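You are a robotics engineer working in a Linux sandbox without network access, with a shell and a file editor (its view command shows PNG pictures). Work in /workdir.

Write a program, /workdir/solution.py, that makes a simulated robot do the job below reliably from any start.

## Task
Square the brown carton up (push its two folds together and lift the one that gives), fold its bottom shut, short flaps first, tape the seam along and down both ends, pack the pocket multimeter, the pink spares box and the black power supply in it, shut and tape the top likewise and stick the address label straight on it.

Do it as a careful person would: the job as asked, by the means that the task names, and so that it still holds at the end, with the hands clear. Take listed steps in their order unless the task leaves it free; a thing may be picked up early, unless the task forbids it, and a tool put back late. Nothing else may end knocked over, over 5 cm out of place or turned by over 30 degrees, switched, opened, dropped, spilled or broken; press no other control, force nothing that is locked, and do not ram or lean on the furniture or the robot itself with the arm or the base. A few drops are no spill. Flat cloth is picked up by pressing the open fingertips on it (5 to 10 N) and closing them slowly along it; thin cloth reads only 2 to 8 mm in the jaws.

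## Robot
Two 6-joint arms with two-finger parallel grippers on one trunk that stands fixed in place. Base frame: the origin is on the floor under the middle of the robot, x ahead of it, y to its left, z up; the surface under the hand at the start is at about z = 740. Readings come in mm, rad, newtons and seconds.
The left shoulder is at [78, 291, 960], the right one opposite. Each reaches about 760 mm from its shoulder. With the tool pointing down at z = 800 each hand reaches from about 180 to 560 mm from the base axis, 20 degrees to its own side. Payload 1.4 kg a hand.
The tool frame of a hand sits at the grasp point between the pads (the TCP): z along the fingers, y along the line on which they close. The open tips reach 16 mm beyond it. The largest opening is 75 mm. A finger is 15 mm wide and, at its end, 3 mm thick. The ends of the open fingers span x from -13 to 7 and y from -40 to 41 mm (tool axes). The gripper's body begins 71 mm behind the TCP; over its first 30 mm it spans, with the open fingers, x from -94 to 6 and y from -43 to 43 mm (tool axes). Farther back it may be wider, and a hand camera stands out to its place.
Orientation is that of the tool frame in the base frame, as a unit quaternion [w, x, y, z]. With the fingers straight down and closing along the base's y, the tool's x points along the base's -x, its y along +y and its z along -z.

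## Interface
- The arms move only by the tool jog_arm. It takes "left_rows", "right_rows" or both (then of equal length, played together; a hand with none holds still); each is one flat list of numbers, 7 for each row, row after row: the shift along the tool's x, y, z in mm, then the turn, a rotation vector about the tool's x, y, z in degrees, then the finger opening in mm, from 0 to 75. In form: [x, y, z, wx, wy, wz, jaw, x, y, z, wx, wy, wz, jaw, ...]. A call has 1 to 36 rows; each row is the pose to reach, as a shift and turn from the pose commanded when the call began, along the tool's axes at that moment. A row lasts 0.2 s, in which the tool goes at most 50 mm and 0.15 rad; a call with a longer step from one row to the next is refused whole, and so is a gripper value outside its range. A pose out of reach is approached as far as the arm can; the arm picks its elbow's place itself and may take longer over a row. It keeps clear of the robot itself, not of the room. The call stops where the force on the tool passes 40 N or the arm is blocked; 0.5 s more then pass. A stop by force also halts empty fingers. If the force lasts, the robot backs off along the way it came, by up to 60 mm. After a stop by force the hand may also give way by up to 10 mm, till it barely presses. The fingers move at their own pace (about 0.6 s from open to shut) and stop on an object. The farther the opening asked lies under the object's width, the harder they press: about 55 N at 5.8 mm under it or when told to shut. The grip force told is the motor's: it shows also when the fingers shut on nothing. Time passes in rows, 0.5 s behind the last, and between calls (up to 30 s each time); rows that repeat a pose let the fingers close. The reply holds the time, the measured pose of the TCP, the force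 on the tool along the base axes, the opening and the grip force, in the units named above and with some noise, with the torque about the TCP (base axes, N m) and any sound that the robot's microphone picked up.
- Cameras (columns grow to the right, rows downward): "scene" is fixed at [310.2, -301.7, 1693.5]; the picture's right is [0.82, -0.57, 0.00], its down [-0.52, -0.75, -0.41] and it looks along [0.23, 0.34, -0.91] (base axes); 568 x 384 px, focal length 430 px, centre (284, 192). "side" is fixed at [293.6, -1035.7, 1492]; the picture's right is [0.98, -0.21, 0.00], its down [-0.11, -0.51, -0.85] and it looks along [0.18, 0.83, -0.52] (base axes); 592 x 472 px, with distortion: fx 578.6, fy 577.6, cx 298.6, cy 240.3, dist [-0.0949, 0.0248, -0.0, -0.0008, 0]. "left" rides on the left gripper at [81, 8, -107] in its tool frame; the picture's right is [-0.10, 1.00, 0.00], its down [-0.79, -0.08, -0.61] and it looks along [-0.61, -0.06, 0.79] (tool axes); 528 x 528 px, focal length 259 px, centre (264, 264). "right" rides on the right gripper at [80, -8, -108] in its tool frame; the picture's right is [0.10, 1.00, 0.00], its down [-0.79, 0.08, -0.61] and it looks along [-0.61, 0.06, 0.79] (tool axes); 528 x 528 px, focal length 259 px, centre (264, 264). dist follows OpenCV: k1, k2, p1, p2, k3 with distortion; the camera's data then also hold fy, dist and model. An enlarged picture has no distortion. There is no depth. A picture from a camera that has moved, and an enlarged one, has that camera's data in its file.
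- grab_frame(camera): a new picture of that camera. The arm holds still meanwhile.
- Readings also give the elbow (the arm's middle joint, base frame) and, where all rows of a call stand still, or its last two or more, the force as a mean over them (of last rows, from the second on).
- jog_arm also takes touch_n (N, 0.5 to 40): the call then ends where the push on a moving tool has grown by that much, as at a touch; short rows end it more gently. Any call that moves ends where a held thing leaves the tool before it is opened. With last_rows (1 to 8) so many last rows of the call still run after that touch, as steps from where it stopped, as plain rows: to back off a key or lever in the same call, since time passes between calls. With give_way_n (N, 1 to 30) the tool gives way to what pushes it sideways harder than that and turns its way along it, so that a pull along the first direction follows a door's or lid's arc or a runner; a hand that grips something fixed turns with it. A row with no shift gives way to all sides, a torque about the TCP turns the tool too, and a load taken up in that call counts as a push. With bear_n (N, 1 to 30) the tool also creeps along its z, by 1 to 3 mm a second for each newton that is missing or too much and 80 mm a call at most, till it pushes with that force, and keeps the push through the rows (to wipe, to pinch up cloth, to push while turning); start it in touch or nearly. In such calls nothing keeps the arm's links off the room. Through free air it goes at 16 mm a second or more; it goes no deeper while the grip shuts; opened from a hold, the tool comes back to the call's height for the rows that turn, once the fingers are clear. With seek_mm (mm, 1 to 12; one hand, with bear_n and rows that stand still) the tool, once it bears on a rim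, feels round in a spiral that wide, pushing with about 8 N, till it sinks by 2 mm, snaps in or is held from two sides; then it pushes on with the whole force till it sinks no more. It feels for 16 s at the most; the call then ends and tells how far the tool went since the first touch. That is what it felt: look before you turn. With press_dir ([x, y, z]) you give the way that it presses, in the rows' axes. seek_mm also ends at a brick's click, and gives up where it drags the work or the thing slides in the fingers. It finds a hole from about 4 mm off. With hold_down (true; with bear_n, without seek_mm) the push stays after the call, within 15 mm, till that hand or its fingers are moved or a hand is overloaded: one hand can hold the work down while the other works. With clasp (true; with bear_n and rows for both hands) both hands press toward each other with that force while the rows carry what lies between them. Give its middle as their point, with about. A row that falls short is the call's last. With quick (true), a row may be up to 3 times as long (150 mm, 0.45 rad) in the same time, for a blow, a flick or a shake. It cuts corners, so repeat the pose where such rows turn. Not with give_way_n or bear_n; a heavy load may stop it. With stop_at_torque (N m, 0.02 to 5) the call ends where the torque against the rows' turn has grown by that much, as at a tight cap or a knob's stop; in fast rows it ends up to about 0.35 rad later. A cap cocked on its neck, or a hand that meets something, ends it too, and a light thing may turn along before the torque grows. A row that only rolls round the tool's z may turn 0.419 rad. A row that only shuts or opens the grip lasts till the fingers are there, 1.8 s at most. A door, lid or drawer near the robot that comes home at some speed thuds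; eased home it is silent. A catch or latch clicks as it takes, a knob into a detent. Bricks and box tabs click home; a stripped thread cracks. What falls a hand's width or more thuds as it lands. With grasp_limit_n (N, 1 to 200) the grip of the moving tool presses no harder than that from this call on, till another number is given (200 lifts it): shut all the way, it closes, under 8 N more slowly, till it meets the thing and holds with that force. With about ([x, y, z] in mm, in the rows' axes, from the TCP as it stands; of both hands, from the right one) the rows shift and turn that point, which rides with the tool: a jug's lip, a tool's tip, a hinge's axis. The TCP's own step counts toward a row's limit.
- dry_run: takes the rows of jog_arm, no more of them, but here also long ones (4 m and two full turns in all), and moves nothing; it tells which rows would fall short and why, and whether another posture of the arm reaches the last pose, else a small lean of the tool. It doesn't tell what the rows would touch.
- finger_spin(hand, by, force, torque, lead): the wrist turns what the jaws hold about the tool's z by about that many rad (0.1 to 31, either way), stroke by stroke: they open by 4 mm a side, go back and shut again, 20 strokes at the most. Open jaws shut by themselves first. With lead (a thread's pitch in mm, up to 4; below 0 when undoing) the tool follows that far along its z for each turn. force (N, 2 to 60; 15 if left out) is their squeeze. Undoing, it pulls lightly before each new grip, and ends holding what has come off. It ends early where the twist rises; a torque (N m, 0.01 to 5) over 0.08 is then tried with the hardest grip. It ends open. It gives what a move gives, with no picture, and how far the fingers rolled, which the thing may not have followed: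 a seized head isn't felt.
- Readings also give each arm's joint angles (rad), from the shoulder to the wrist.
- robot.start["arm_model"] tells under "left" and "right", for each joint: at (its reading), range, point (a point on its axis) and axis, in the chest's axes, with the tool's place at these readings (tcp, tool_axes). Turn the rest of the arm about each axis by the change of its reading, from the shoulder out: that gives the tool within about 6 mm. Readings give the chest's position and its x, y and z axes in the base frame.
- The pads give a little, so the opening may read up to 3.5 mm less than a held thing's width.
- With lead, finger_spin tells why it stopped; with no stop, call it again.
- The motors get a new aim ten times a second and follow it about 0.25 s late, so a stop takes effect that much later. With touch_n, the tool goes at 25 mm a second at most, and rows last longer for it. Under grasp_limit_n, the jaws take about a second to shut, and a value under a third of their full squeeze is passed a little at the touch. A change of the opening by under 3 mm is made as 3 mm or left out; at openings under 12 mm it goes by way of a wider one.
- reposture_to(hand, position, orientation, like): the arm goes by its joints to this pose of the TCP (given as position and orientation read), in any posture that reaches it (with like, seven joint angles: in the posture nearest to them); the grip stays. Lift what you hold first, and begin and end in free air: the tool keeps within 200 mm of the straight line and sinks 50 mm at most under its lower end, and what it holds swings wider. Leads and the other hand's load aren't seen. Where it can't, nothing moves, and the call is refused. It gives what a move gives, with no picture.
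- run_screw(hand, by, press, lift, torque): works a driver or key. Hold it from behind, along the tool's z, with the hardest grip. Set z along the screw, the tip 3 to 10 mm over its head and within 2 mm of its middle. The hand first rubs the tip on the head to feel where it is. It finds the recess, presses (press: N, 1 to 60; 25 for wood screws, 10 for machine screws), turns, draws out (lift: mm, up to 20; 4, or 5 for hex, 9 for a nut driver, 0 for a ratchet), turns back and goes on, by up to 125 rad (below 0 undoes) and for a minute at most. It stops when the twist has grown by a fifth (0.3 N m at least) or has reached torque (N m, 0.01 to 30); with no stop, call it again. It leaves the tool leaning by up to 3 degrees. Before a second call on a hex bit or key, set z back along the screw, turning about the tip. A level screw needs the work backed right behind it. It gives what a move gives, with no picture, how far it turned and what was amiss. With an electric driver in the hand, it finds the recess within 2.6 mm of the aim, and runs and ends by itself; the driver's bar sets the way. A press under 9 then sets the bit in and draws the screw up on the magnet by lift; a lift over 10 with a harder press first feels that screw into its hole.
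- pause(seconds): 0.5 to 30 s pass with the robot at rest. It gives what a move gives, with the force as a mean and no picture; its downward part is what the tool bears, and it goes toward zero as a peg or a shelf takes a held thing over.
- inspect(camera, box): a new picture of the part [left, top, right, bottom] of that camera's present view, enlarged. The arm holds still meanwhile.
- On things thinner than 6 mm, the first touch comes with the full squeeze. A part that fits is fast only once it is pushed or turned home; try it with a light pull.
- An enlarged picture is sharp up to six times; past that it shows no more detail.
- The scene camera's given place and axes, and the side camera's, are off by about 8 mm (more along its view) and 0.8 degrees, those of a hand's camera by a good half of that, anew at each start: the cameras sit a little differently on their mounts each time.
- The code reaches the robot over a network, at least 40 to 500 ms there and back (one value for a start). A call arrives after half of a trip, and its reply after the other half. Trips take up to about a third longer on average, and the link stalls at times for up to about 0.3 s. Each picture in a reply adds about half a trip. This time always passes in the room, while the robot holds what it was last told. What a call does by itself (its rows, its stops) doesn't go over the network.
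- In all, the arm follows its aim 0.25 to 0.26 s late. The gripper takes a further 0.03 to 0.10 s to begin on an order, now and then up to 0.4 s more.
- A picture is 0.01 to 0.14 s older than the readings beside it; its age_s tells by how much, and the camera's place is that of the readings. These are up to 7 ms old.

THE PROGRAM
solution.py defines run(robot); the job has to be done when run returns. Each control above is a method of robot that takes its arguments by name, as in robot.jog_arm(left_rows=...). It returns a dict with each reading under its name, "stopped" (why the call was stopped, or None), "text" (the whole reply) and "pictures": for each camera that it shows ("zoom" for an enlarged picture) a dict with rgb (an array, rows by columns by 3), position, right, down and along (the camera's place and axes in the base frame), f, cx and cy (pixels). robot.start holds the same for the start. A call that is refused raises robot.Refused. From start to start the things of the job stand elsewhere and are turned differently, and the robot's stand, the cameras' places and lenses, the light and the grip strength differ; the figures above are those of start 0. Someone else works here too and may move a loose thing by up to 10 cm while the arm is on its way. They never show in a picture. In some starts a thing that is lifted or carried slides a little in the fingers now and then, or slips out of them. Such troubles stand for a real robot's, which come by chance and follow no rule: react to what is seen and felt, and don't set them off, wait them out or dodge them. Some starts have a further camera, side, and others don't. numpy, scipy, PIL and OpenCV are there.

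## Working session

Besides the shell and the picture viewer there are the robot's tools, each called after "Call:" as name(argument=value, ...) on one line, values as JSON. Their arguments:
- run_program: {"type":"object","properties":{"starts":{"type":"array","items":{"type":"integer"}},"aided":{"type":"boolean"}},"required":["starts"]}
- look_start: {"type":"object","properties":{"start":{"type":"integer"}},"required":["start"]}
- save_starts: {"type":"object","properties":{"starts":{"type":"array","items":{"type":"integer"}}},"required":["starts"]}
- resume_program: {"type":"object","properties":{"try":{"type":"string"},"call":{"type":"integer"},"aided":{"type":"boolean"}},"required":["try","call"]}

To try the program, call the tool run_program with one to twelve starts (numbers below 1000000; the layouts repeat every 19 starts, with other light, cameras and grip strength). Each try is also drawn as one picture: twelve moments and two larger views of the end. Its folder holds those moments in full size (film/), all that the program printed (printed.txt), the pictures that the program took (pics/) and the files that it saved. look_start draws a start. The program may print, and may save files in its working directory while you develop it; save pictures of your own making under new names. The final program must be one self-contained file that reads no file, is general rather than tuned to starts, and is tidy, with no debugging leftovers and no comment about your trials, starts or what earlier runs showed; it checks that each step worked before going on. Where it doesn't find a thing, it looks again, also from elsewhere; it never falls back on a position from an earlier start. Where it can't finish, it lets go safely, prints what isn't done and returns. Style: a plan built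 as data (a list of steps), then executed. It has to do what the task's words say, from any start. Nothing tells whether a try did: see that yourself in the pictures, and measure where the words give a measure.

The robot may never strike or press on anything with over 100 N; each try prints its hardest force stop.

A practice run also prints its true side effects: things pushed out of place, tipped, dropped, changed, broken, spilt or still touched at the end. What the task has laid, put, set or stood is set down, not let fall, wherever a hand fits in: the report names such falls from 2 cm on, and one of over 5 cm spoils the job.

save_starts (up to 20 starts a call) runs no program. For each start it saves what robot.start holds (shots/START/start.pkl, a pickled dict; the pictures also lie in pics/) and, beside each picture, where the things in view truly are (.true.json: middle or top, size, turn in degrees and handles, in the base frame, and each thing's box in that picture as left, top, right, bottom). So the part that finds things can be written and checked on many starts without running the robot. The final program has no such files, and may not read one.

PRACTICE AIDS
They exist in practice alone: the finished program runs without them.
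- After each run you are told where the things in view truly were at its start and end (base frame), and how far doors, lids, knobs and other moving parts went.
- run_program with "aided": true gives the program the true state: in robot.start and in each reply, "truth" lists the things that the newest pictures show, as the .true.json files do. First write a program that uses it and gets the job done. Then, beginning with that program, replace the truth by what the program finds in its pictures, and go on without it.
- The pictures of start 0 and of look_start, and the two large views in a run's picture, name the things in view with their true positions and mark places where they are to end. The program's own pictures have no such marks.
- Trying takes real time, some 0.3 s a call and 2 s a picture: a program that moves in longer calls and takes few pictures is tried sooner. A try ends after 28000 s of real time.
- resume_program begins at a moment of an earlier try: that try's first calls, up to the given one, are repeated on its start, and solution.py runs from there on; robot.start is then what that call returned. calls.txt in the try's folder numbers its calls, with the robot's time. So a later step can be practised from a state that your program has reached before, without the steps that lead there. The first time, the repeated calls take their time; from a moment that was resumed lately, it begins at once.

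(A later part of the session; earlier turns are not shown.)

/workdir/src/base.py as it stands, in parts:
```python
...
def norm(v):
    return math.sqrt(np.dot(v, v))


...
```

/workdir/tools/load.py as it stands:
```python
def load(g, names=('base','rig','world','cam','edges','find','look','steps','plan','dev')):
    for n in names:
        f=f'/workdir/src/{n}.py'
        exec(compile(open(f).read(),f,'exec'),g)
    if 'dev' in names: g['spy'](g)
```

Call:
run_program(starts=[148,149,150,151,152,153,154,155,156])

```text
start 148: the program ran to its end; ended at 1625 s after 563 calls; force stops 0; side effects: none; picture: runs/086_start148/film.png
truly, at the start (base frame, mm): brown carton middle [511.0, -199.0, 742.0], turned -61.0 degrees; pocket multimeter middle [522.0, 100.0, 754.0], turned -177.0 degrees; brown carton inside top [474.0, -219.0, 818.0], turned -61.0 degrees; pink spares box middle [474.0, -19.0, 754.0], turned -83.0 degrees; black power supply middle [679.0, -35.0, 755.0], turned 148.0 degrees; address label middle [662.0, 105.0, 815.0], turned -103.0 degrees; brown carton left bottom flap middle [422.0, -208.0, 748.0], turned to 0.0 degrees (shut 90.0, open 0.0); brown carton front bottom flap middle [435.0, -240.0, 742.0], turned to 0.0 degrees (shut 90.0, open 0.0); brown carton left wall middle [494.0, -168.0, 748.0], turned to 2.0 degrees (shut 90.0, open 0.0); brown carton back bottom flap middle [507.0, -372.0, 751.0], turned to 0.0 degrees (shut 90.0, open 0.0); brown carton left top flap middle [567.0, -129.0, 748.0], turned to 0.0 degrees (shut 90.0, open 0.0); brown carton right bottom flap middle [527.0, -401.0, 744.0], turned to -0.0 degrees (shut 90.0, open 0.0); brown carton back wall middle [583.0, -331.0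, 751.0], turned to 178.0 degrees (shut 90.0, open 0.0); brown carton front top flap middle [587.0, -158.0, 742.0], turned to 0.0 degrees (shut 90.0, open 0.0); brown carton right wall middle [599.0, -362.0, 744.0], turned to 2.0 degrees (shut 90.0, open 0.0); brown carton back top flap middle [658.0, -290.0, 751.0], turned to 0.0 degrees (shut 90.0, open 0.0)
truly, at the end (base frame, mm): brown carton middle [518.0, -118.0, 790.0], turned -55.0 degrees; pocket multimeter middle [420.0, -193.0, 762.0], turned -147.0 degrees; brown carton inside top [455.0, -162.0, 748.0], turned -55.0 degrees; pink spares box middle [461.0, -115.0, 761.0], turned 36.0 degrees; black power supply middle [514.0, -197.0, 762.0], turned 36.0 degrees; address label middle [482.0, -150.0, 841.0], turned -144.0 degrees; brown carton back top flap middle [427.0, -190.0, 838.0], turned to 90.1 degrees (shut 90.0, open 0.0); brown carton back wall middle [395.0, -212.0, 790.0], turned to 92.5 degrees (shut 90.0, open 0.0); brown carton right top flap middle [497.0, -226.0, 834.0], turned to 90.0 degrees (shut 90.0, open 0.0); brown carton right wall middle [520.0, -257.0, 790.0], turned to 87.5 degrees (shut 90.0, open 0.0); blue tape gun middle [565.0, -566.0, 769.0], turned 16.0 degrees; brown carton back bottom flap middle [427.0, -190.0, 742.0], turned to 90.0 degrees (shut 90.0, open 0.0); brown carton right bottom flap middle [497.0, -226.0, 745.0], turned to 89.7 degrees (shut 90.0, open 0.0); brown carton front top flap middle [486.0, -140.0, 838.0], turned to 90.3 degrees (shut 90.0, open 0.0); brown carton left top flap middle [416.0, -104.0, 834.0], turned to 90.0 degrees (shut 90.0, open 0.0)
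truly, parts that move: brown carton left bottom flap turns from 90 (shut) to 0 (open) degrees: 0 at the start, 0 to 152.9 on the way, 89.7 at the end; brown carton front bottom flap turns from 90 (shut) to 0 (open) degrees: 0 at the start, -8.2 to 90.3 on the way, 90 at the end; brown carton left wall turns from 90 (shut) to 0 (open) degrees: 2 at the start, 2 to 135 on the way, 87.5 at the end; brown carton back bottom flap turns from 90 (shut) to 0 (open) degrees: 0 at the start, -2.2 to 90.4 on the way, 90 at the end; brown carton left top flap turns from 90 (shut) to 0 (open) degrees: 0 at the start, 0 to 139.8 on the way, 90 at the end; brown carton right bottom flap turns from 90 (shut) to 0 (open) degrees: -0 at the start, -0 to 140 on the way, 89.7 at the end; brown carton back wall turns from 90 (shut) to 0 (open) degrees: 178 at the start, 45 to 178 on the way, 92.5 at the end; brown carton front top flap turns from 90 (shut) to 0 (open) degrees: 0 at the start, -1.8 to 90.4 on the way, 90.3 at the end
The job is done.

start 149: the program ran to its end; ended at 1544 s after 607 calls; force stops 0; side effects: none; picture: runs/086_start149/film.png
truly, at the start (base frame, mm): brown carton middle [372.0, -235.0, 742.0], turned -73.0 degrees; pocket multimeter middle [457.0, 198.0, 754.0], turned -113.0 degrees; brown carton inside top [332.0, -247.0, 818.0], turned -73.0 degrees; pink spares box middle [360.0, 77.0, 754.0], turned 102.0 degrees; black power supply middle [459.0, 17.0, 755.0], turned 12.0 degrees; address label middle [602.0, 72.0, 815.0], turned -71.0 degrees; brown carton left bottom flap middle [283.0, -226.0, 748.0], turned to 0.0 degrees (shut 90.0, open 0.0); brown carton left wall middle [362.0, -201.0, 748.0], turned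 to 2.0 degrees (shut 90.0, open 0.0); brown carton front bottom flap middle [290.0, -260.0, 742.0], turned to 0.0 degrees (shut 90.0, open 0.0); brown carton left top flap middle [441.0, -177.0, 748.0], turned to 0.0 degrees (shut 90.0, open 0.0); brown carton front top flap middle [455.0, -210.0, 742.0], turned to 0.0 degrees (shut 90.0, open 0.0); brown carton back wall middle [416.0, -378.0, 751.0], turned to 178.0 degrees (shut 90.0, open 0.0); brown carton back bottom flap middle [334.0, -404.0, 751.0], turned to 0.0 degrees (shut 90.0, open 0.0); brown carton back top flap middle [499.0, -353.0, 751.0], turned to 0.0 degrees (shut 90.0, open 0.0); label feeder middle [627.0, 81.0, 777.0], turned -71.0 degrees; carton leaflet middle [702.0, -235.0, 873.0], turned -85.0 degrees
truly, at the end (base frame, mm): brown carton middle [484.0, -125.0, 790.0], turned -60.0 degrees; pocket multimeter middle [378.0, -188.0, 762.0], turned -150.0 degrees; brown carton inside top [418.0, -163.0, 748.0], turned -60.0 degrees; pink spares box middle [422.0, -115.0, 761.0], turned -150.0 degrees; black power supply middle [470.0, -199.0, 762.0], turned -148.0 degrees; address label middle [444.0, -155.0, 840.0], turned -150.0 degrees; brown carton right top flap middle [454.0, -230.0, 834.0], turned to 90.0 degrees (shut 90.0, open 0.0); blue tape gun middle [460.0, -622.0, 769.0], turned -3.0 degrees; brown carton back top flap middle [387.0, -187.0, 838.0], turned to 90.2 degrees (shut 90.0, open 0.0); brown carton back wall middle [354.0, -206.0, 790.0], turned to 92.3 degrees (shut 90.0, open 0.0); brown carton right wall middle [474.0, -263.0, 790.0], turned to 87.7 degrees (shut 90.0, open 0.0); brown carton front top flap middle [451.0, -144.0, 838.0], turned to 90.3 degrees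 (shut 90.0, open 0.0); brown carton back bottom flap middle [387.0, -187.0, 742.0], turned to 90.0 degrees (shut 90.0, open 0.0); brown carton left top flap middle [384.0, -101.0, 834.0], turned to 90.0 degrees (shut 90.0, open 0.0)
truly, parts that move: brown carton left bottom flap turns from 90 (shut) to 0 (open) degrees: 0 at the start, 0 to 151.9 on the way, 89.7 at the end; brown carton left wall turns from 90 (shut) to 0 (open) degrees: 2 at the start, 2 to 135 on the way, 87.7 at the end; brown carton front bottom flap turns from 90 (shut) to 0 (open) degrees: 0 at the start, -7 to 90.4 on the way, 90 at the end; brown carton left top flap turns from 90 (shut) to 0 (open) degrees: 0 at the start, -1.3 to 139.7 on the way, 90 at the end; brown carton front top flap turns from 90 (shut) to 0 (open) degrees: 0 at the start, -1.6 to 90.4 on the way, 90.3 at the end; brown carton back wall turns from 90 (shut) to 0 (open) degrees: 178 at the start, 45 to 178 on the way, 92.3 at the end; brown carton back bottom flap turns from 90 (shut) to 0 (open) degrees: 0 at the start, -1.8 to 90.4 on the way, 90 at the end; brown carton back top flap turns from 90 (shut) to 0 (open) degrees: 0 at the start, -0.1 to 90.3 on the way, 90.2 at the end
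make room: a hand was stopped: stopped in row 6 (left hand): the held thing left the tool; the commanded pose is now the measured one
tape the top: the tape does not take on the right end
The job is done.

start 150: the program ran to its end; ended at 1426 s after 551 calls; force stops 0; side effects: none; picture: runs/086_start150/film.png
truly, at the start (base frame, mm): brown carton middle [499.0, -183.0, 742.0], turned -78.0 degrees; pocket multimeter middle [535.0, 186.0, 754.0], turned 12.0 degrees; brown carton inside top [458.0, -192.0, 818.0], turned -78.0 degrees; pink spares box middle [387.0, 54.0, 754.0], turned -35.0 degrees; black power supply middle [521.0, 17.0, 755.0], turned -81.0 degrees; address label middle [666.0, 100.0, 815.0], turned -53.0 degrees; brown carton left bottom flap middle [411.0, -166.0, 748.0], turned to 0.0 degrees (shut 90.0, open 0.0); brown carton front bottom flap middle [414.0, -202.0, 742.0], turned to 0.0 degrees (shut 90.0, open 0.0); brown carton left wall middle [491.0, -149.0, 748.0], turned to 2.0 degrees (shut 90.0, open 0.0); brown carton back bottom flap middle [447.0, -348.0, 751.0], turned to 0.0 degrees (shut 90.0, open 0.0); brown carton left top flap middle [572.0, -131.0, 748.0], turned to 0.0 degrees (shut 90.0, open 0.0); brown carton front top flap middle [583.0, -165.0, 742.0], turned to 0.0 degrees (shut 90.0, open 0.0); brown carton back wall middle [531.0, -329.0, 751.0], turned to 178.0 degrees (shut 90.0, open 0.0); brown carton back top flap middle [615.0, -311.0, 751.0], turned to 0.0 degrees (shut 90.0, open 0.0)
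truly, at the end (base frame, mm): brown carton middle [499.0, -122.0, 790.0], turned -59.0 degrees; pocket multimeter middle [395.0, -189.0, 762.0], turned -149.0 degrees; brown carton inside top [433.0, -161.0, 748.0], turned -59.0 degrees; pink spares box middle [440.0, -115.0, 761.0], turned 31.0 degrees; black power supply middle [486.0, -194.0, 762.0], turned -148.0 degrees; address label middle [460.0, -147.0, 840.0], turned -149.0 degrees; brown carton right top flap middle [470.0, -226.0, 834.0], turned to 90.0 degrees (shut 90.0, open 0.0); brown carton back top flap middle [402.0, -184.0, 838.0], turned to 90.3 degrees (shut 90.0, open 0.0); brown carton back wall middle [369.0, -204.0, 790.0], turned to 91.7 degrees (shut 90.0, open 0.0); brown carton right wall middle [491.0, -259.0, 790.0], turned to 88.3 degrees (shut 90.0, open 0.0); blue tape gun middle [562.0, -564.0, 769.0], turned -4.0 degrees; brown carton front top flap middle [466.0, -141.0, 838.0], turned to 90.3 degrees (shut 90.0, open 0.0); brown carton back bottom flap middle [402.0, -184.0, 742.0], turned to 90.0 degrees (shut 90.0, open 0.0); brown carton left top flap middle [397.0, -99.0, 834.0], turned to 90.0 degrees (shut 90.0, open 0.0)
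truly, parts that move: brown carton left bottom flap turns from 90 (shut) to 0 (open) degrees: 0 at the start, 0 to 156.3 on the way, 89.7 at the end; brown carton front bottom flap turns from 90 (shut) to 0 (open) degrees: 0 at the start, -7.9 to 90.5 on the way, 90 at the end; brown carton left wall turns from 90 (shut) to 0 (open) degrees: 2 at the start, 2 to 135 on the way, 88.3 at the end; brown carton back bottom flap turns from 90 (shut) to 0 (open) degrees: 0 at the start, -6.3 to 90.4 on the way, 90 at the end; brown carton left top flap turns from 90 (shut) to 0 (open) degrees: 0 at the start, 0 to 139.7 on the way, 90 at the end; brown carton front top flap turns from 90 (shut) to 0 (open) degrees: 0 at the start, -1.7 to 90.3 on the way, 90.3 at the end; brown carton back wall turns from 90 (shut) to 0 (open) degrees: 178 at the start, 45 to 178 on the way, 91.7 at the end; brown carton back top flap turns from 90 (shut) to 0 (open) degrees: 0 at the start, 0 to 90.3 on the way, 90.3 at the end
The job is done.

start 151: the program ran to its end; ended at 1464 s after 575 calls; force stops 0; side effects: none; picture: runs/086_start151/film.png
truly, at the start (base frame, mm): pocket multimeter middle [399.0, 55.0, 754.0], turned -144.0 degrees; brown carton inside top [374.0, -186.0, 818.0], turned -74.0 degrees; pink spares box middle [338.0, 233.0, 754.0], turned 119.0 degrees; black power supply middle [553.0, -10.0, 755.0], turned -122.0 degrees; address label middle [527.0, 134.0, 815.0], turned -85.0 degrees; brown carton left bottom flap middle [326.0, -164.0, 748.0], turned to 0.0 degrees (shut 90.0, open 0.0); brown carton front bottom flap middle [332.0, -199.0, 742.0], turned to 0.0 degrees (shut 90.0, open 0.0); brown carton left wall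 middle [405.0, -141.0, 748.0], turned to 2.0 degrees (shut 90.0, open 0.0); brown carton back bottom flap middle [375.0, -343.0, 751.0], turned to 0.0 degrees (shut 90.0, open 0.0); brown carton left top flap middle [484.0, -117.0, 748.0], turned to 0.0 degrees (shut 90.0, open 0.0); brown carton front top flap middle [498.0, -150.0, 742.0], turned to 0.0 degrees (shut 90.0, open 0.0); brown carton back wall middle [457.0, -318.0, 751.0], turned to 178.0 degrees (shut 90.0, open 0.0); brown carton back top flap middle [540.0, -294.0, 751.0], turned to 0.0 degrees (shut 90.0, open 0.0); blue tape gun middle [387.0, -555.0, 769.0], turned 10.0 degrees; label feeder middle [553.0, 136.0, 777.0], turned -85.0 degrees; carton leaflet middle [716.0, -392.0, 873.0], turned -76.0 degrees
truly, at the end (base frame, mm): brown carton middle [488.0, -91.0, 790.0], turned -59.0 degrees; pocket multimeter middle [384.0, -158.0, 762.0], turned -149.0 degrees; brown carton inside top [422.0, -130.0, 748.0], turned -59.0 degrees; black power supply middle [478.0, -170.0, 762.0], turned -148.0 degrees; address label middle [449.0, -118.0, 840.0], turned -149.0 degrees; blue tape gun middle [403.0, -588.0, 769.0], turned 20.0 degrees; brown carton right top flap middle [460.0, -197.0, 834.0], turned to 90.0 degrees (shut 90.0, open 0.0); brown carton back top flap middle [392.0, -155.0, 838.0], turned to 90.2 degrees (shut 90.0, open 0.0); brown carton right wall middle [481.0, -229.0, 790.0], turned to 87.5 degrees (shut 90.0, open 0.0); brown carton back wall middle [359.0, -175.0, 790.0], turned to 92.5 degrees (shut 90.0, open 0.0); label feeder middle [553.0, 136.0, 777.0], turned -85.0 degrees; brown carton back bottom flap middle [392.0, -155.0, 742.0], turned to 90.0 degrees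 (shut 90.0, open 0.0); brown carton front top flap middle [455.0, -110.0, 838.0], turned to 90.3 degrees (shut 90.0, open 0.0)
truly, parts that move: brown carton left bottom flap turns from 90 (shut) to 0 (open) degrees: 0 at the start, 0 to 151.6 on the way, 89.7 at the end; brown carton front bottom flap turns from 90 (shut) to 0 (open) degrees: 0 at the start, -8.4 to 90.4 on the way, 90 at the end; brown carton left wall turns from 90 (shut) to 0 (open) degrees: 2 at the start, 2 to 135 on the way, 87.5 at the end; brown carton back bottom flap turns from 90 (shut) to 0 (open) degrees: 0 at the start, -2.3 to 90.4 on the way, 90 at the end; brown carton left top flap turns from 90 (shut) to 0 (open) degrees: 0 at the start, 0 to 139.8 on the way, 90 at the end; brown carton front top flap turns from 90 (shut) to 0 (open) degrees: 0 at the start, -1.7 to 90.4 on the way, 90.3 at the end; brown carton back wall turns from 90 (shut) to 0 (open) degrees: 178 at the start, 45 to 178 on the way, 92.5 at the end; brown carton back top flap turns from 90 (shut) to 0 (open) degrees: 0 at the start, -0.5 to 90.3 on the way, 90.2 at the end
pack the pink spares box: the pink spares box is not in the fingers
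fold the top's long flaps: the long flaps are caught
The job is done.

start 152: the program ran to its end; ended at 1664 s after 569 calls; force stops 0; side effects: none; picture: runs/086_start152/film.png
truly, at the start (base frame, mm): brown carton middle [516.0, -66.0, 742.0], turned -89.0 degrees; pocket multimeter middle [516.0, 271.0, 754.0], turned -132.0 degrees; brown carton inside top [474.0, -66.0, 818.0], turned -89.0 degrees; pink spares box middle [389.0, 198.0, 754.0], turned 136.0 degrees; black power supply middle [501.0, 120.0, 755.0], turned 1.0 degrees; address label middle [629.0, 182.0, 815.0], turned -87.0 degrees; brown carton front bottom flap middle [430.0, -67.0, 742.0], turned to 0.0 degrees (shut 90.0, open 0.0); brown carton left bottom flap middle [433.0, -32.0, 748.0], turned to 0.0 degrees (shut 90.0, open 0.0); brown carton back bottom flap middle [432.0, -217.0, 751.0], turned to 0.0 degrees (shut 90.0, open 0.0); brown carton left wall middle [516.0, -31.0, 748.0], turned to 2.0 degrees (shut 90.0, open 0.0); brown carton right bottom flap middle [436.0, -252.0, 744.0], turned to -0.0 degrees (shut 90.0, open 0.0); brown carton back wall middle [518.0, -216.0, 751.0], turned to 178.0 degrees (shut 90.0, open 0.0); brown carton right wall middle [519.0, -251.0, 744.0], turned to 2.0 degrees (shut 90.0, open 0.0); brown carton left top flap middle [598.0, -29.0, 748.0], turned to 0.0 degrees (shut 90.0, open 0.0); brown carton front top flap middle [602.0, -65.0, 742.0], turned to 0.0 degrees (shut 90.0, open 0.0); brown carton back top flap middle [605.0, -214.0, 751.0], turned to 0.0 degrees (shut 90.0, open 0.0)
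truly, at the end (base frame, mm): brown carton middle [497.0, -122.0, 790.0], turned -59.0 degrees; pocket multimeter middle [394.0, -190.0, 762.0], turned 31.0 degrees; brown carton inside top [431.0, -161.0, 748.0], turned -59.0 degrees; pink spares box middle [438.0, -115.0, 761.0], turned -148.0 degrees; black power supply middle [488.0, -199.0, 762.0], turned -148.0 degrees; address label middle [459.0, -151.0, 840.0], turned -149.0 degrees; blue tape gun middle [508.0, -565.0, 769.0], turned 24.0 degrees; brown carton right top flap middle [469.0, -228.0, 834.0], turned to 90.0 degrees (shut 90.0, open 0.0); brown carton back top flap middle [401.0, -187.0, 838.0], turned to 90.2 degrees (shut 90.0, open 0.0); brown carton back wall middle [368.0, -206.0, 790.0], turned to 92.6 degrees (shut 90.0, open 0.0); brown carton right wall middle [490.0, -260.0, 790.0], turned to 87.4 degrees (shut 90.0, open 0.0); brown carton right bottom flap middle [469.0, -228.0, 745.0], turned to 89.7 degrees (shut 90.0, open 0.0); brown carton front top flap middle [464.0, -142.0, 838.0], turned to 90.3 degrees (shut 90.0, open 0.0); brown carton back bottom flap middle [401.0, -187.0, 742.0], turned to 90.0 degrees (shut 90.0, open 0.0); brown carton left top flap middle [396.0, -100.0, 834.0], turned to 90.0 degrees (shut 90.0, open 0.0)
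truly, parts that move: brown carton front bottom flap turns from 90 (shut) to 0 (open) degrees: 0 at the start, -8.5 to 90.4 on the way, 90 at the end; brown carton left bottom flap turns from 90 (shut) to 0 (open) degrees: 0 at the start, 0 to 153.4 on the way, 89.7 at the end; brown carton back bottom flap turns from 90 (shut) to 0 (open) degrees: 0 at the start, -1.6 to 90.4 on the way, 90 at the end; brown carton left wall turns from 90 (shut) to 0 (open) degrees: 2 at the start, 2 to 135 on the way, 87.4 at the end; brown carton right bottom flap turns from 90 (shut) to 0 (open) degrees: -0 at the start, -0 to 138.8 on the way, 89.7 at the end; brown carton back wall turns from 90 (shut) to 0 (open) degrees: 178 at the start, 45 to 178 on the way, 92.6 at the end; brown carton right wall turns from 90 (shut) to 0 (open) degrees: 2 at the start, 2 to 135 on the way, 87.4 at the end; brown carton left top flap turns from 90 (shut) to 0 (open) degrees: 0 at the start, 0 to 139.8 on the way, 90 at the end
pack the pocket multimeter: the pocket multimeter is not in the fingers
The job is done.

start 153: the program ran to its end; ended at 1499 s after 575 calls; force stops 0; side effects: none; picture: runs/086_start153/film.png
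truly, at the start (base frame, mm): pocket multimeter middle [311.0, 192.0, 754.0], turned -145.0 degrees; brown carton inside top [280.0, -194.0, 818.0], turned -101.0 degrees; pink spares box middle [278.0, 38.0, 754.0], turned -130.0 degrees; black power supply middle [399.0, -10.0, 755.0], turned 79.0 degrees; address label middle [542.0, 63.0, 815.0], turned -115.0 degrees; brown carton left wall middle [328.0, -167.0, 748.0], turned to 2.0 degrees (shut 90.0, open 0.0); brown carton left bottom flap middle [247.0, -152.0, 748.0], turned to 0.0 degrees (shut 90.0, open 0.0); brown carton front bottom flap middle [237.0, -185.0, 742.0], turned to 0.0 degrees (shut 90.0, open 0.0); brown carton left top flap middle [409.0, -183.0, 748.0], turned to 0.0 degrees (shut 90.0, open 0.0); brown carton front top flap middle [406.0, -218.0, 742.0], turned to 0.0 degrees (shut 90.0, open 0.0); brown carton back wall middle [293.0, -349.0, 751.0], turned to 178.0 degrees (shut 90.0, open 0.0); brown carton back bottom flap middle [208.0, -333.0, 751.0], turned to 0.0 degrees (shut 90.0, open 0.0); brown carton back top flap middle [378.0, -365.0, 751.0], turned to 0.0 degrees (shut 90.0, open 0.0); brown carton right wall middle [286.0, -384.0, 744.0], turned to 2.0 degrees (shut 90.0, open 0.0); brown carton right bottom flap middle [206.0, -368.0, 744.0], turned to -0.0 degrees (shut 90.0, open 0.0); brown carton right top flap middle [367.0, -399.0, 744.0], turned to -0.0 degrees (shut 90.0, open 0.0)
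truly, at the end (base frame, mm): brown carton middle [482.0, -123.0, 790.0], turned -60.0 degrees; pocket multimeter middle [377.0, -189.0, 762.0], turned -150.0 degrees; brown carton inside top [415.0, -161.0, 748.0], turned -60.0 degrees; pink spares box middle [423.0, -112.0, 761.0], turned 31.0 degrees; black power supply middle [472.0, -200.0, 762.0], turned -149.0 degrees; address label middle [445.0, -152.0, 840.0], turned -150.0 degrees; blue tape gun middle [411.0, -622.0, 769.0], turned 30.0 degrees; brown carton right top flap middle [452.0, -228.0, 834.0], turned to 90.0 degrees (shut 90.0, open 0.0); brown carton back top flap middle [385.0, -185.0, 838.0], turned to 90.2 degrees (shut 90.0, open 0.0); brown carton back wall middle [352.0, -204.0, 790.0], turned to 92.5 degrees (shut 90.0, open 0.0); brown carton right wall middle [472.0, -261.0, 790.0], turned to 87.5 degrees (shut 90.0, open 0.0); brown carton right bottom flap middle [452.0, -228.0, 745.0], turned to 89.7 degrees (shut 90.0, open 0.0); brown carton front top flap middle [449.0, -142.0, 838.0], turned to 90.3 degrees (shut 90.0, open 0.0); brown carton back bottom flap middle [385.0, -185.0, 742.0], turned to 90.0 degrees (shut 90.0, open 0.0); brown carton left top flap middle [382.0, -99.0, 834.0], turned to 90.0 degrees (shut 90.0, open 0.0)
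truly, parts that move: brown carton left wall turns from 90 (shut) to 0 (open) degrees: 2 at the start, 2 to 135 on the way, 87.5 at the end; brown carton left bottom flap turns from 90 (shut) to 0 (open) degrees: 0 at the start, 0 to 154.5 on the way, 89.7 at the end; brown carton front bottom flap turns from 90 (shut) to 0 (open) degrees: 0 at the start, -7.9 to 90.4 on the way, 90 at the end; brown carton left top flap turns from 90 (shut) to 0 (open) degrees: 0 at the start, 0 to 139.8 on the way, 90 at the end; brown carton front top flap turns from 90 (shut) to 0 (open) degrees: 0 at the start, -1.7 to 90.4 on the way, 90.3 at the end; brown carton back wall turns from 90 (shut) to 0 (open) degrees: 178 at the start, 45 to 178 on the way, 92.5 at the end; brown carton back bottom flap turns from 90 (shut) to 0 (open) degrees: 0 at the start, -2.1 to 90.4 on the way, 90 at the end; brown carton back top flap turns from 90 (shut) to 0 (open) degrees: 0 at the start, 0 to 90.3 on the way, 90.2 at the end
fold the top's long flaps: the long flaps are caught
The job is done.

start 154: the program ran to its end; ended at 1602 s after 582 calls; force stops 0; side effects: none; picture: runs/086_start154/film.png
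truly, at the start (base frame, mm): brown carton middle [481.0, -155.0, 742.0], turned -90.0 degrees; pocket multimeter middle [504.0, 32.0, 754.0], turned -174.0 degrees; brown carton inside top [438.0, -155.0, 818.0], turned -90.0 degrees; pink spares box middle [356.0, 53.0, 754.0], turned -37.0 degrees; black power supply middle [612.0, 7.0, 755.0], turned 27.0 degrees; address label middle [615.0, 130.0, 815.0], turned -90.0 degrees; brown carton left bottom flap middle [398.0, -120.0, 748.0], turned to 0.0 degrees (shut 90.0, open 0.0); brown carton front bottom flap middle [394.0, -155.0, 742.0], turned to 0.0 degrees (shut 90.0, open 0.0); brown carton back bottom flap middle [394.0, -305.0, 751.0], turned to 0.0 degrees (shut 90.0, open 0.0); brown carton left wall middle [480.0, -120.0, 748.0], turned to 2.0 degrees (shut 90.0, open 0.0); brown carton back wall middle [480.0, -305.0, 751.0], turned to 178.0 degrees (shut 90.0, open 0.0); brown carton left top flap middle [563.0, -120.0, 748.0], turned to 0.0 degrees (shut 90.0, open 0.0); brown carton front top flap middle [567.0, -155.0, 742.0], turned to 0.0 degrees (shut 90.0, open 0.0); brown carton back top flap middle [567.0, -305.0, 751.0], turned to 0.0 degrees (shut 90.0, open 0.0)
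truly, at the end (base frame, mm): brown carton middle [503.0, -120.0, 790.0], turned -59.0 degrees; pocket multimeter middle [400.0, -189.0, 762.0], turned -149.0 degrees; brown carton inside top [437.0, -160.0, 748.0], turned -59.0 degrees; pink spares box middle [445.0, -115.0, 761.0], turned 32.0 degrees; black power supply middle [492.0, -199.0, 762.0], turned 32.0 degrees; address label middle [463.0, -147.0, 840.0], turned -147.0 degrees; blue tape gun middle [498.0, -568.0, 769.0], turned 10.0 degrees; brown carton right top flap middle [476.0, -227.0, 834.0], turned to 90.0 degrees (shut 90.0, open 0.0); brown carton back top flap middle [408.0, -186.0, 838.0], turned to 90.2 degrees (shut 90.0, open 0.0); brown carton back wall middle [375.0, -206.0, 790.0], turned to 92.5 degrees (shut 90.0, open 0.0); brown carton right wall middle [497.0, -258.0, 790.0], turned to 87.5 degrees (shut 90.0, open 0.0); brown carton front top flap middle [470.0, -140.0, 838.0], turned to 90.3 degrees (shut 90.0, open 0.0); brown carton back bottom flap middle [408.0, -186.0, 742.0], turned to 90.0 degrees (shut 90.0, open 0.0); brown carton left top flap middle [402.0, -99.0, 834.0], turned to 90.0 degrees (shut 90.0, open 0.0)
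truly, parts that move: brown carton left bottom flap turns from 90 (shut) to 0 (open) degrees: 0 at the start, 0 to 152.1 on the way, 89.7 at the end; brown carton front bottom flap turns from 90 (shut) to 0 (open) degrees: 0 at the start, -9.5 to 90.4 on the way, 90 at the end; brown carton back bottom flap turns from 90 (shut) to 0 (open) degrees: 0 at the start, -1.9 to 90.3 on the way, 90 at the end; brown carton left wall turns from 90 (shut) to 0 (open) degrees: 2 at the start, 2 to 135 on the way, 87.5 at the end; brown carton back wall turns from 90 (shut) to 0 (open) degrees: 178 at the start, 45 to 178 on the way, 92.5 at the end; brown carton left top flap turns from 90 (shut) to 0 (open) degrees: 0 at the start, -1.4 to 139.8 on the way, 90 at the end; brown carton front top flap turns from 90 (shut) to 0 (open) degrees: 0 at the start, -1.7 to 90.3 on the way, 90.3 at the end; brown carton back top flap turns from 90 (shut) to 0 (open) degrees: 0 at the start, 0 to 90.3 on the way, 90.2 at the end
The job is done.

start 155: the program ran to its end; ended at 1882 s after 652 calls; force stops 0; side effects: none; picture: runs/086_start155/film.png
truly, at the start (base frame, mm): brown carton middle [360.0, -172.0, 742.0], turned -93.0 degrees; pocket multimeter middle [281.0, 144.0, 754.0], turned -89.0 degrees; brown carton inside top [318.0, -170.0, 818.0], turned -93.0 degrees; pink spares box middle [283.0, 43.0, 754.0], turned 11.0 degrees; black power supply middle [408.0, 39.0, 755.0], turned -84.0 degrees; address label middle [397.0, 182.0, 815.0], turned -101.0 degrees; brown carton left wall middle [362.0, -137.0, 748.0], turned to 2.0 degrees (shut 90.0, open 0.0); brown carton front bottom flap middle [274.0, -168.0, 742.0], turned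 to 0.0 degrees (shut 90.0, open 0.0); brown carton left bottom flap middle [280.0, -133.0, 748.0], turned to 0.0 degrees (shut 90.0, open 0.0); brown carton back wall middle [353.0, -322.0, 751.0], turned to 178.0 degrees (shut 90.0, open 0.0); brown carton back bottom flap middle [267.0, -318.0, 751.0], turned to 0.0 degrees (shut 90.0, open 0.0); brown carton left top flap middle [444.0, -141.0, 748.0], turned to 0.0 degrees (shut 90.0, open 0.0); brown carton front top flap middle [446.0, -177.0, 742.0], turned to 0.0 degrees (shut 90.0, open 0.0); brown carton back top flap middle [439.0, -326.0, 751.0], turned to 0.0 degrees (shut 90.0, open 0.0); label feeder middle [422.0, 177.0, 777.0], turned -101.0 degrees; blue tape gun middle [480.0, -556.0, 769.0], turned 14.0 degrees
truly, at the end (base frame, mm): brown carton middle [481.0, -123.0, 790.0], turned -60.0 degrees; pocket multimeter middle [375.0, -187.0, 762.0], turned 30.0 degrees; brown carton inside top [415.0, -161.0, 748.0], turned -60.0 degrees; pink spares box middle [421.0, -115.0, 761.0], turned 30.0 degrees; black power supply middle [470.0, -201.0, 762.0], turned -150.0 degrees; address label middle [442.0, -147.0, 840.0], turned -149.0 degrees; blue tape gun middle [480.0, -590.0, 769.0], turned 31.0 degrees; label feeder middle [422.0, 177.0, 777.0], turned -101.0 degrees; brown carton right top flap middle [452.0, -227.0, 834.0], turned to 90.0 degrees (shut 90.0, open 0.0); brown carton back top flap middle [383.0, -184.0, 838.0], turned to 90.3 degrees (shut 90.0, open 0.0); brown carton back wall middle [350.0, -203.0, 790.0], turned to 91.5 degrees (shut 90.0, open 0.0); brown carton right wall middle [472.0, -260.0, 790.0], turned to 88.5 degrees (shut 90.0, open 0.0); brown carton front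 top flap middle [448.0, -142.0, 838.0], turned to 90.3 degrees (shut 90.0, open 0.0); brown carton back bottom flap middle [383.0, -184.0, 742.0], turned to 90.0 degrees (shut 90.0, open 0.0); brown carton left top flap middle [380.0, -99.0, 834.0], turned to 90.0 degrees (shut 90.0, open 0.0)
truly, parts that move: brown carton left wall turns from 90 (shut) to 0 (open) degrees: 2 at the start, 2 to 135 on the way, 88.5 at the end; brown carton front bottom flap turns from 90 (shut) to 0 (open) degrees: 0 at the start, -6.9 to 90.5 on the way, 90 at the end; brown carton left bottom flap turns from 90 (shut) to 0 (open) degrees: 0 at the start, 0 to 153.8 on the way, 89.7 at the end; brown carton back wall turns from 90 (shut) to 0 (open) degrees: 178 at the start, 45 to 178 on the way, 91.5 at the end; brown carton back bottom flap turns from 90 (shut) to 0 (open) degrees: 0 at the start, -1.8 to 90.5 on the way, 90 at the end; brown carton left top flap turns from 90 (shut) to 0 (open) degrees: 0 at the start, 0 to 139.7 on the way, 90 at the end; brown carton front top flap turns from 90 (shut) to 0 (open) degrees: 0 at the start, -1.7 to 90.4 on the way, 90.3 at the end; brown carton back top flap turns from 90 (shut) to 0 (open) degrees: 0 at the start, -4.9 to 90.4 on the way, 90.3 at the end
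make room: a hand was stopped: stopped in row 3 (right hand): the held thing left the tool; the commanded pose is now the measured one
make room: the pocket multimeter is not in the fingers
make room: the pocket multimeter is not in the fingers
pack the black power supply: a hand was stopped: stopped in row 5 (right hand): the held thing left the tool; the commanded pose is now the measured one
The job is done.

start 156: the program ran to its end; ended at 1574 s after 560 calls; force stops 0; side effects: none; picture: runs/086_start156/film.png
truly, at the start (base frame, mm): brown carton middle [326.0, -242.0, 742.0], turned -75.0 degrees; pocket multimeter middle [271.0, 73.0, 754.0], turned 87.0 degrees; brown carton inside top [285.0, -253.0, 818.0], turned -75.0 degrees; pink spares box middle [249.0, -14.0, 754.0], turned -81.0 degrees; black power supply middle [408.0, 108.0, 755.0], turned 172.0 degrees; address label middle [492.0, 10.0, 815.0], turned -82.0 degrees; brown carton left wall middle [317.0, -209.0, 748.0], turned to 2.0 degrees (shut 90.0, open 0.0); brown carton left top flap middle [396.0, -187.0, 748.0], turned to 0.0 degrees (shut 90.0, open 0.0); brown carton front top flap middle [409.0, -220.0, 742.0], turned to 0.0 degrees (shut 90.0, open 0.0); brown carton left bottom flap middle [237.0, -230.0, 748.0], turned to 0.0 degrees (shut 90.0, open 0.0); brown carton front bottom flap middle [242.0, -265.0, 742.0], turned to 0.0 degrees (shut 90.0, open 0.0); brown carton back wall middle [365.0, -387.0, 751.0], turned to 178.0 degrees (shut 90.0, open 0.0); brown carton back top flap middle [448.0, -365.0, 751.0], turned to 0.0 degrees (shut 90.0, open 0.0); brown carton back bottom flap middle [282.0, -410.0, 751.0], turned to 0.0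 degrees (shut 90.0, open 0.0); brown carton right bottom flap middle [295.0, -443.0, 744.0], turned to -0.0 degrees (shut 90.0, open 0.0); label feeder middle [518.0, 14.0, 777.0], turned -82.0 degrees
truly, at the end (base frame, mm): brown carton middle [495.0, -139.0, 790.0], turned -60.0 degrees; pocket multimeter middle [390.0, -206.0, 762.0], turned -150.0 degrees; brown carton inside top [429.0, -178.0, 748.0], turned -60.0 degrees; pink spares box middle [437.0, -134.0, 761.0], turned -150.0 degrees; black power supply middle [481.0, -217.0, 762.0], turned 31.0 degrees; address label middle [457.0, -162.0, 840.0], turned -149.0 degrees; blue tape gun middle [387.0, -561.0, 769.0], turned -3.0 degrees; brown carton right top flap middle [466.0, -244.0, 834.0], turned to 90.0 degrees (shut 90.0, open 0.0); brown carton back top flap middle [397.0, -201.0, 838.0], turned to 90.2 degrees (shut 90.0, open 0.0); brown carton back wall middle [364.0, -220.0, 790.0], turned to 91.7 degrees (shut 90.0, open 0.0); brown carton right wall middle [485.0, -277.0, 790.0], turned to 88.3 degrees (shut 90.0, open 0.0); brown carton right bottom flap middle [466.0, -244.0, 745.0], turned to 89.7 degrees (shut 90.0, open 0.0); brown carton front top flap middle [462.0, -159.0, 838.0], turned to 90.3 degrees (shut 90.0, open 0.0); brown carton back bottom flap middle [397.0, -201.0, 742.0], turned to 90.0 degrees (shut 90.0, open 0.0); brown carton left top flap middle [394.0, -115.0, 834.0], turned to 90.0 degrees (shut 90.0, open 0.0); carton leaflet middle [678.0, -377.0, 873.0], turned -85.0 degrees
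truly, parts that move: brown carton left wall turns from 90 (shut) to 0 (open) degrees: 2 at the start, 2 to 135 on the way, 88.3 at the end; brown carton left top flap turns from 90 (shut) to 0 (open) degrees: 0 at the start, 0 to 139.8 on the way, 90 at the end; brown carton front top flap turns from 90 (shut) to 0 (open) degrees: 0 at the start, -2.1 to 90.4 on the way, 90.3 at the end; brown carton left bottom flap turns from 90 (shut) to 0 (open) degrees: 0 at the start, 0 to 151.8 on the way, 89.7 at the end; brown carton front bottom flap turns from 90 (shut) to 0 (open) degrees: 0 at the start, -8.5 to 90.4 on the way, 90 at the end; brown carton back wall turns from 90 (shut) to 0 (open) degrees: 178 at the start, 45 to 178 on the way, 91.7 at the end; brown carton back top flap turns from 90 (shut) to 0 (open) degrees: 0 at the start, -0.5 to 90.3 on the way, 90.2 at the end; brown carton back bottom flap turns from 90 (shut) to 0 (open) degrees: 0 at the start, -2.7 to 90.4 on the way, 90 at the end
The job is done.
```

```bash
cd /workdir && cmp solution.py old/final_085.py && echo same && python3 tools/endviews.py 086 148:518,-118,-55 149:484,-125,-60 150:499,-122,-59 151:488,-91,-59 152:497,-122,-59 153:482,-123,-60 154:503,-120,-59 155:481,-123,-60 156:495,-139,-60; cat tools/endviews.py
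```

```text
same
# endviews.py RUN start:x,y,yaw ... : rectified views of the finished carton's top and end walls from the program's last pictures
import sys,glob,json,numpy as np,cv2
run=sys.argv[1]; rows=[]
for a in sys.argv[2:]:
    n,v=a.split(':'); x,y,yaw=map(float,v.split(',')); u=np.array([np.cos(np.radians(yaw)),np.sin(np.radians(yaw)),0]); t=np.cross([0,0,1],u); z=np.array([0,0,1.])
    c=np.array([x,y,740])-t*77*np.sign(t[0])*1; fs=sorted(glob.glob(f'runs/{run}_start{n}/pics/*.json'),key=lambda f:int(f.split('/')[-1].split('_')[0]))
    ims=[]
    for mid,a1,a2,nrm,h1,h2,last in ((c+z*103,u,-t,z,140,100,14),(c-u*114+z*50,-t,-z,-u,100,100,22),(c+u*114+z*50,t,-z,u,100,100,22)):
        best=[]
        for f in fs[-last:]:
            d=json.load(open(f)); P=np.array(d['position']); R=np.array([d['right'],d['down'],d['along']]); q=R@(mid-P); px=264+259*q[:2]/q[2]
            if q[2]>0 and 90<px[0]<440 and 70<px[1]<(270 if nrm[2] else 290): best.append(((P-mid)@nrm/np.linalg.norm(P-mid)+(fs.index(f)*0.1 if nrm[2] and (P-mid)[2]/np.linalg.norm(P-mid)>.6 else 0),f,P,R))
        _,f,P,R=max(best,key=lambda b:b[0]); im=cv2.imread(f[:-4]+'png')
        A,B=np.meshgrid(np.arange(-h1,h1,1.),np.arange(-h2,h2,1.)); Q=(mid+A[...,None]*a1+B[...,None]*a2-P)@R.T
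        w=cv2.remap(im,(264+259*Q[...,0]/Q[...,2]).astype('f4'),(264+259*Q[...,1]/Q[...,2]).astype('f4'),cv2.INTER_CUBIC); ims.append(cv2.convertScaleAbs(w,alpha=min(2.5,130/w.mean())))
    r=np.hstack(ims); cv2.putText(r,n,(3,14),0,.5,(0,0,255),2); rows.append(r)
rows+=[rows[0]*0]*(len(rows)%2)
cv2.imwrite('v/a.png',np.vstack([np.hstack(rows[i:i+2]) for i in range(0,len(rows),2)]))
```

View /workdir/v/a.png

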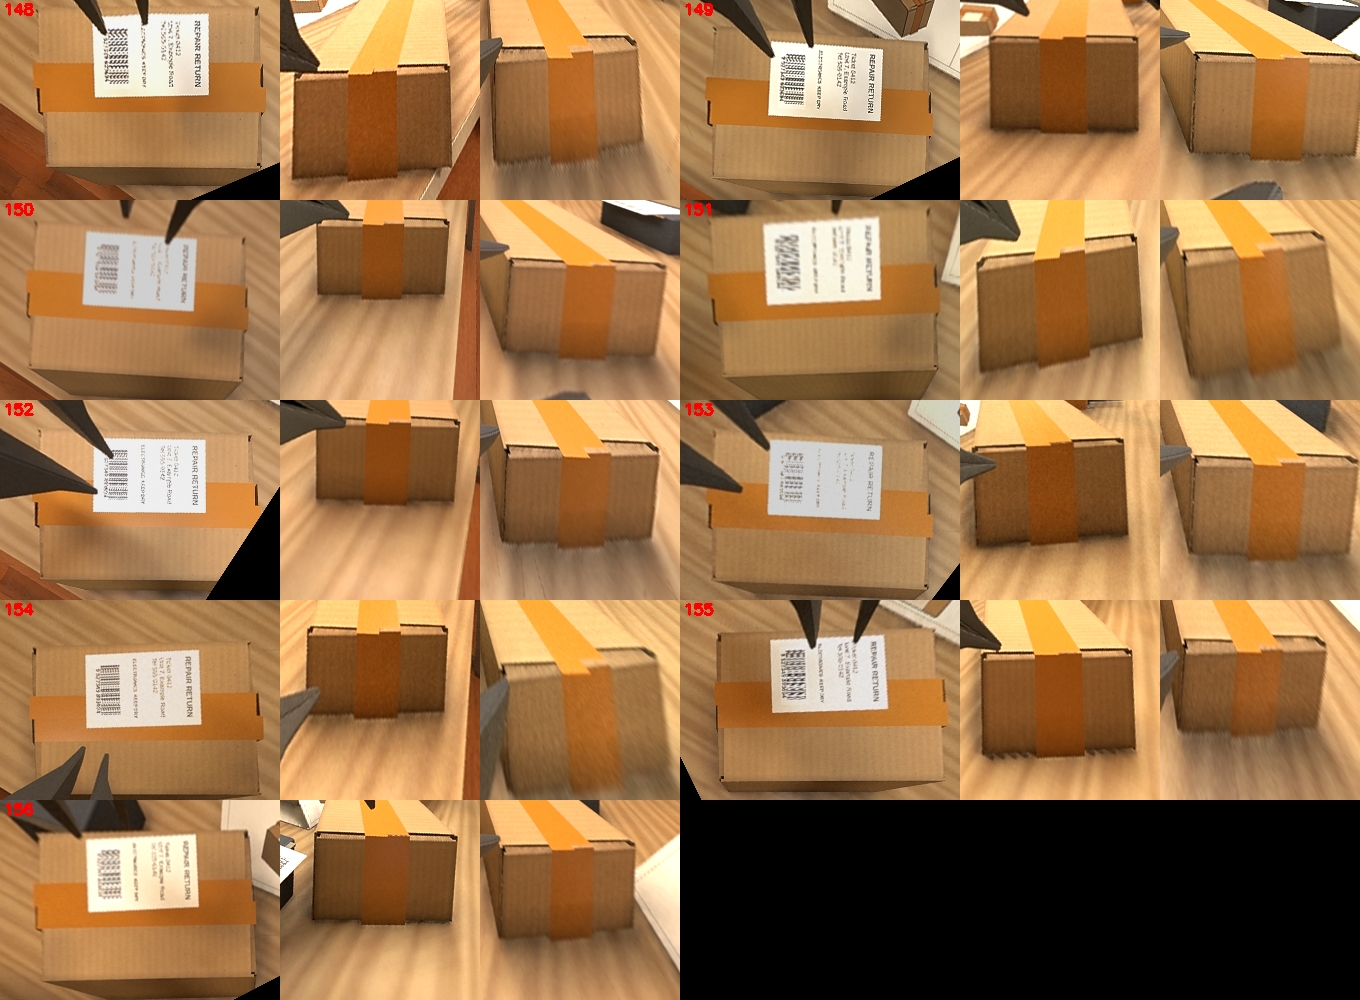

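```bash
cd /workdir && cat > /tmp/inside.py <<'E'
import glob,json,numpy as np,cv2
ref=json.load(open('runs/085_start138/pics/444_right.json'))
ra=np.array(ref['along']); rp=np.array(ref['position'])
tiles=[]
for n in range(148,157):
    fs=sorted(glob.glob(f'runs/086_start{n}/pics/*_right.json'),key=lambda f:int(f.split('/')[-1].split('_')[0]))
    c=[]
    for f in fs:
        d=json.load(open(f))
        if np.dot(d['along'],ra)>0.99 and np.linalg.norm(np.array(d['position'])-rp)<110: c.append(f)
    print(n,[x.split('/')[-1][:3] for x in c])
    im=cv2.imread(c[-1][:-4]+'png'); im=cv2.resize(im,(440,440)); im=cv2.convertScaleAbs(im,alpha=min(2.2,125/im.mean()))
    cv2.putText(im,f'{n} '+c[-1].split('/')[-1][:3],(4,20),0,.7,(0,0,255),2); tiles.append(im)
cv2.imwrite('v/b.png',np.vstack([np.hstack(tiles[i:i+3]) for i in (0,3,6)]))
E
python3 /tmp/inside.py; for n in 148 149 150 151 152 153 154 155 156; do echo "== $n"; tail -n 25 runs/086_start$n/printed.txt | cut -c1-200; done
```

```text
148 ['373', '375', '383', '385', '422', '424', '459', '461', '478']
149 ['373', '375', '381', '383', '385', '392', '394', '422', '424', '430', '432', '452', '454']
150 ['355', '357', '364', '366', '374', '376', '405', '407', '413', '415', '434', '436']
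151 ['348', '350', '358', '360', '397', '399', '423', '425', '463', '465']
152 ['346', '348', '365', '367', '373', '375', '383', '385', '414', '416', '422', '424', '457', '460']
153 ['351', '353', '359', '361', '363', '369', '372', '400', '402', '408', '410', '446', '448']
154 ['382', '384', '393', '395', '432', '434', '471', '473']
155 ['436', '438', '444', '446', '454', '457', '486', '488', '494', '496', '521', '523', '562', '564']
156 ['361', '363', '370', '372', '380', '382', '410', '412', '418', '420', '456', '458']
== 148
The job is done.
== 149
make room: a hand was stopped: stopped in row 6 (left hand): the held thing left the tool; the commanded pose is now the measured one
tape the top: the tape does not take on the right end
The job is done.
== 150
The job is done.
== 151
pack the pink spares box: the pink spares box is not in the fingers
fold the top's long flaps: the long flaps are caught
The job is done.
== 152
pack the pocket multimeter: the pocket multimeter is not in the fingers
The job is done.
== 153
fold the top's long flaps: the long flaps are caught
The job is done.
== 154
The job is done.
== 155
make room: a hand was stopped: stopped in row 3 (right hand): the held thing left the tool; the commanded pose is now the measured one
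make room: the pocket multimeter is not in the fingers
make room: the pocket multimeter is not in the fingers
pack the black power supply: a hand was stopped: stopped in row 5 (right hand): the held thing left the tool; the commanded pose is now the measured one
The job is done.
== 156
The job is done.
```

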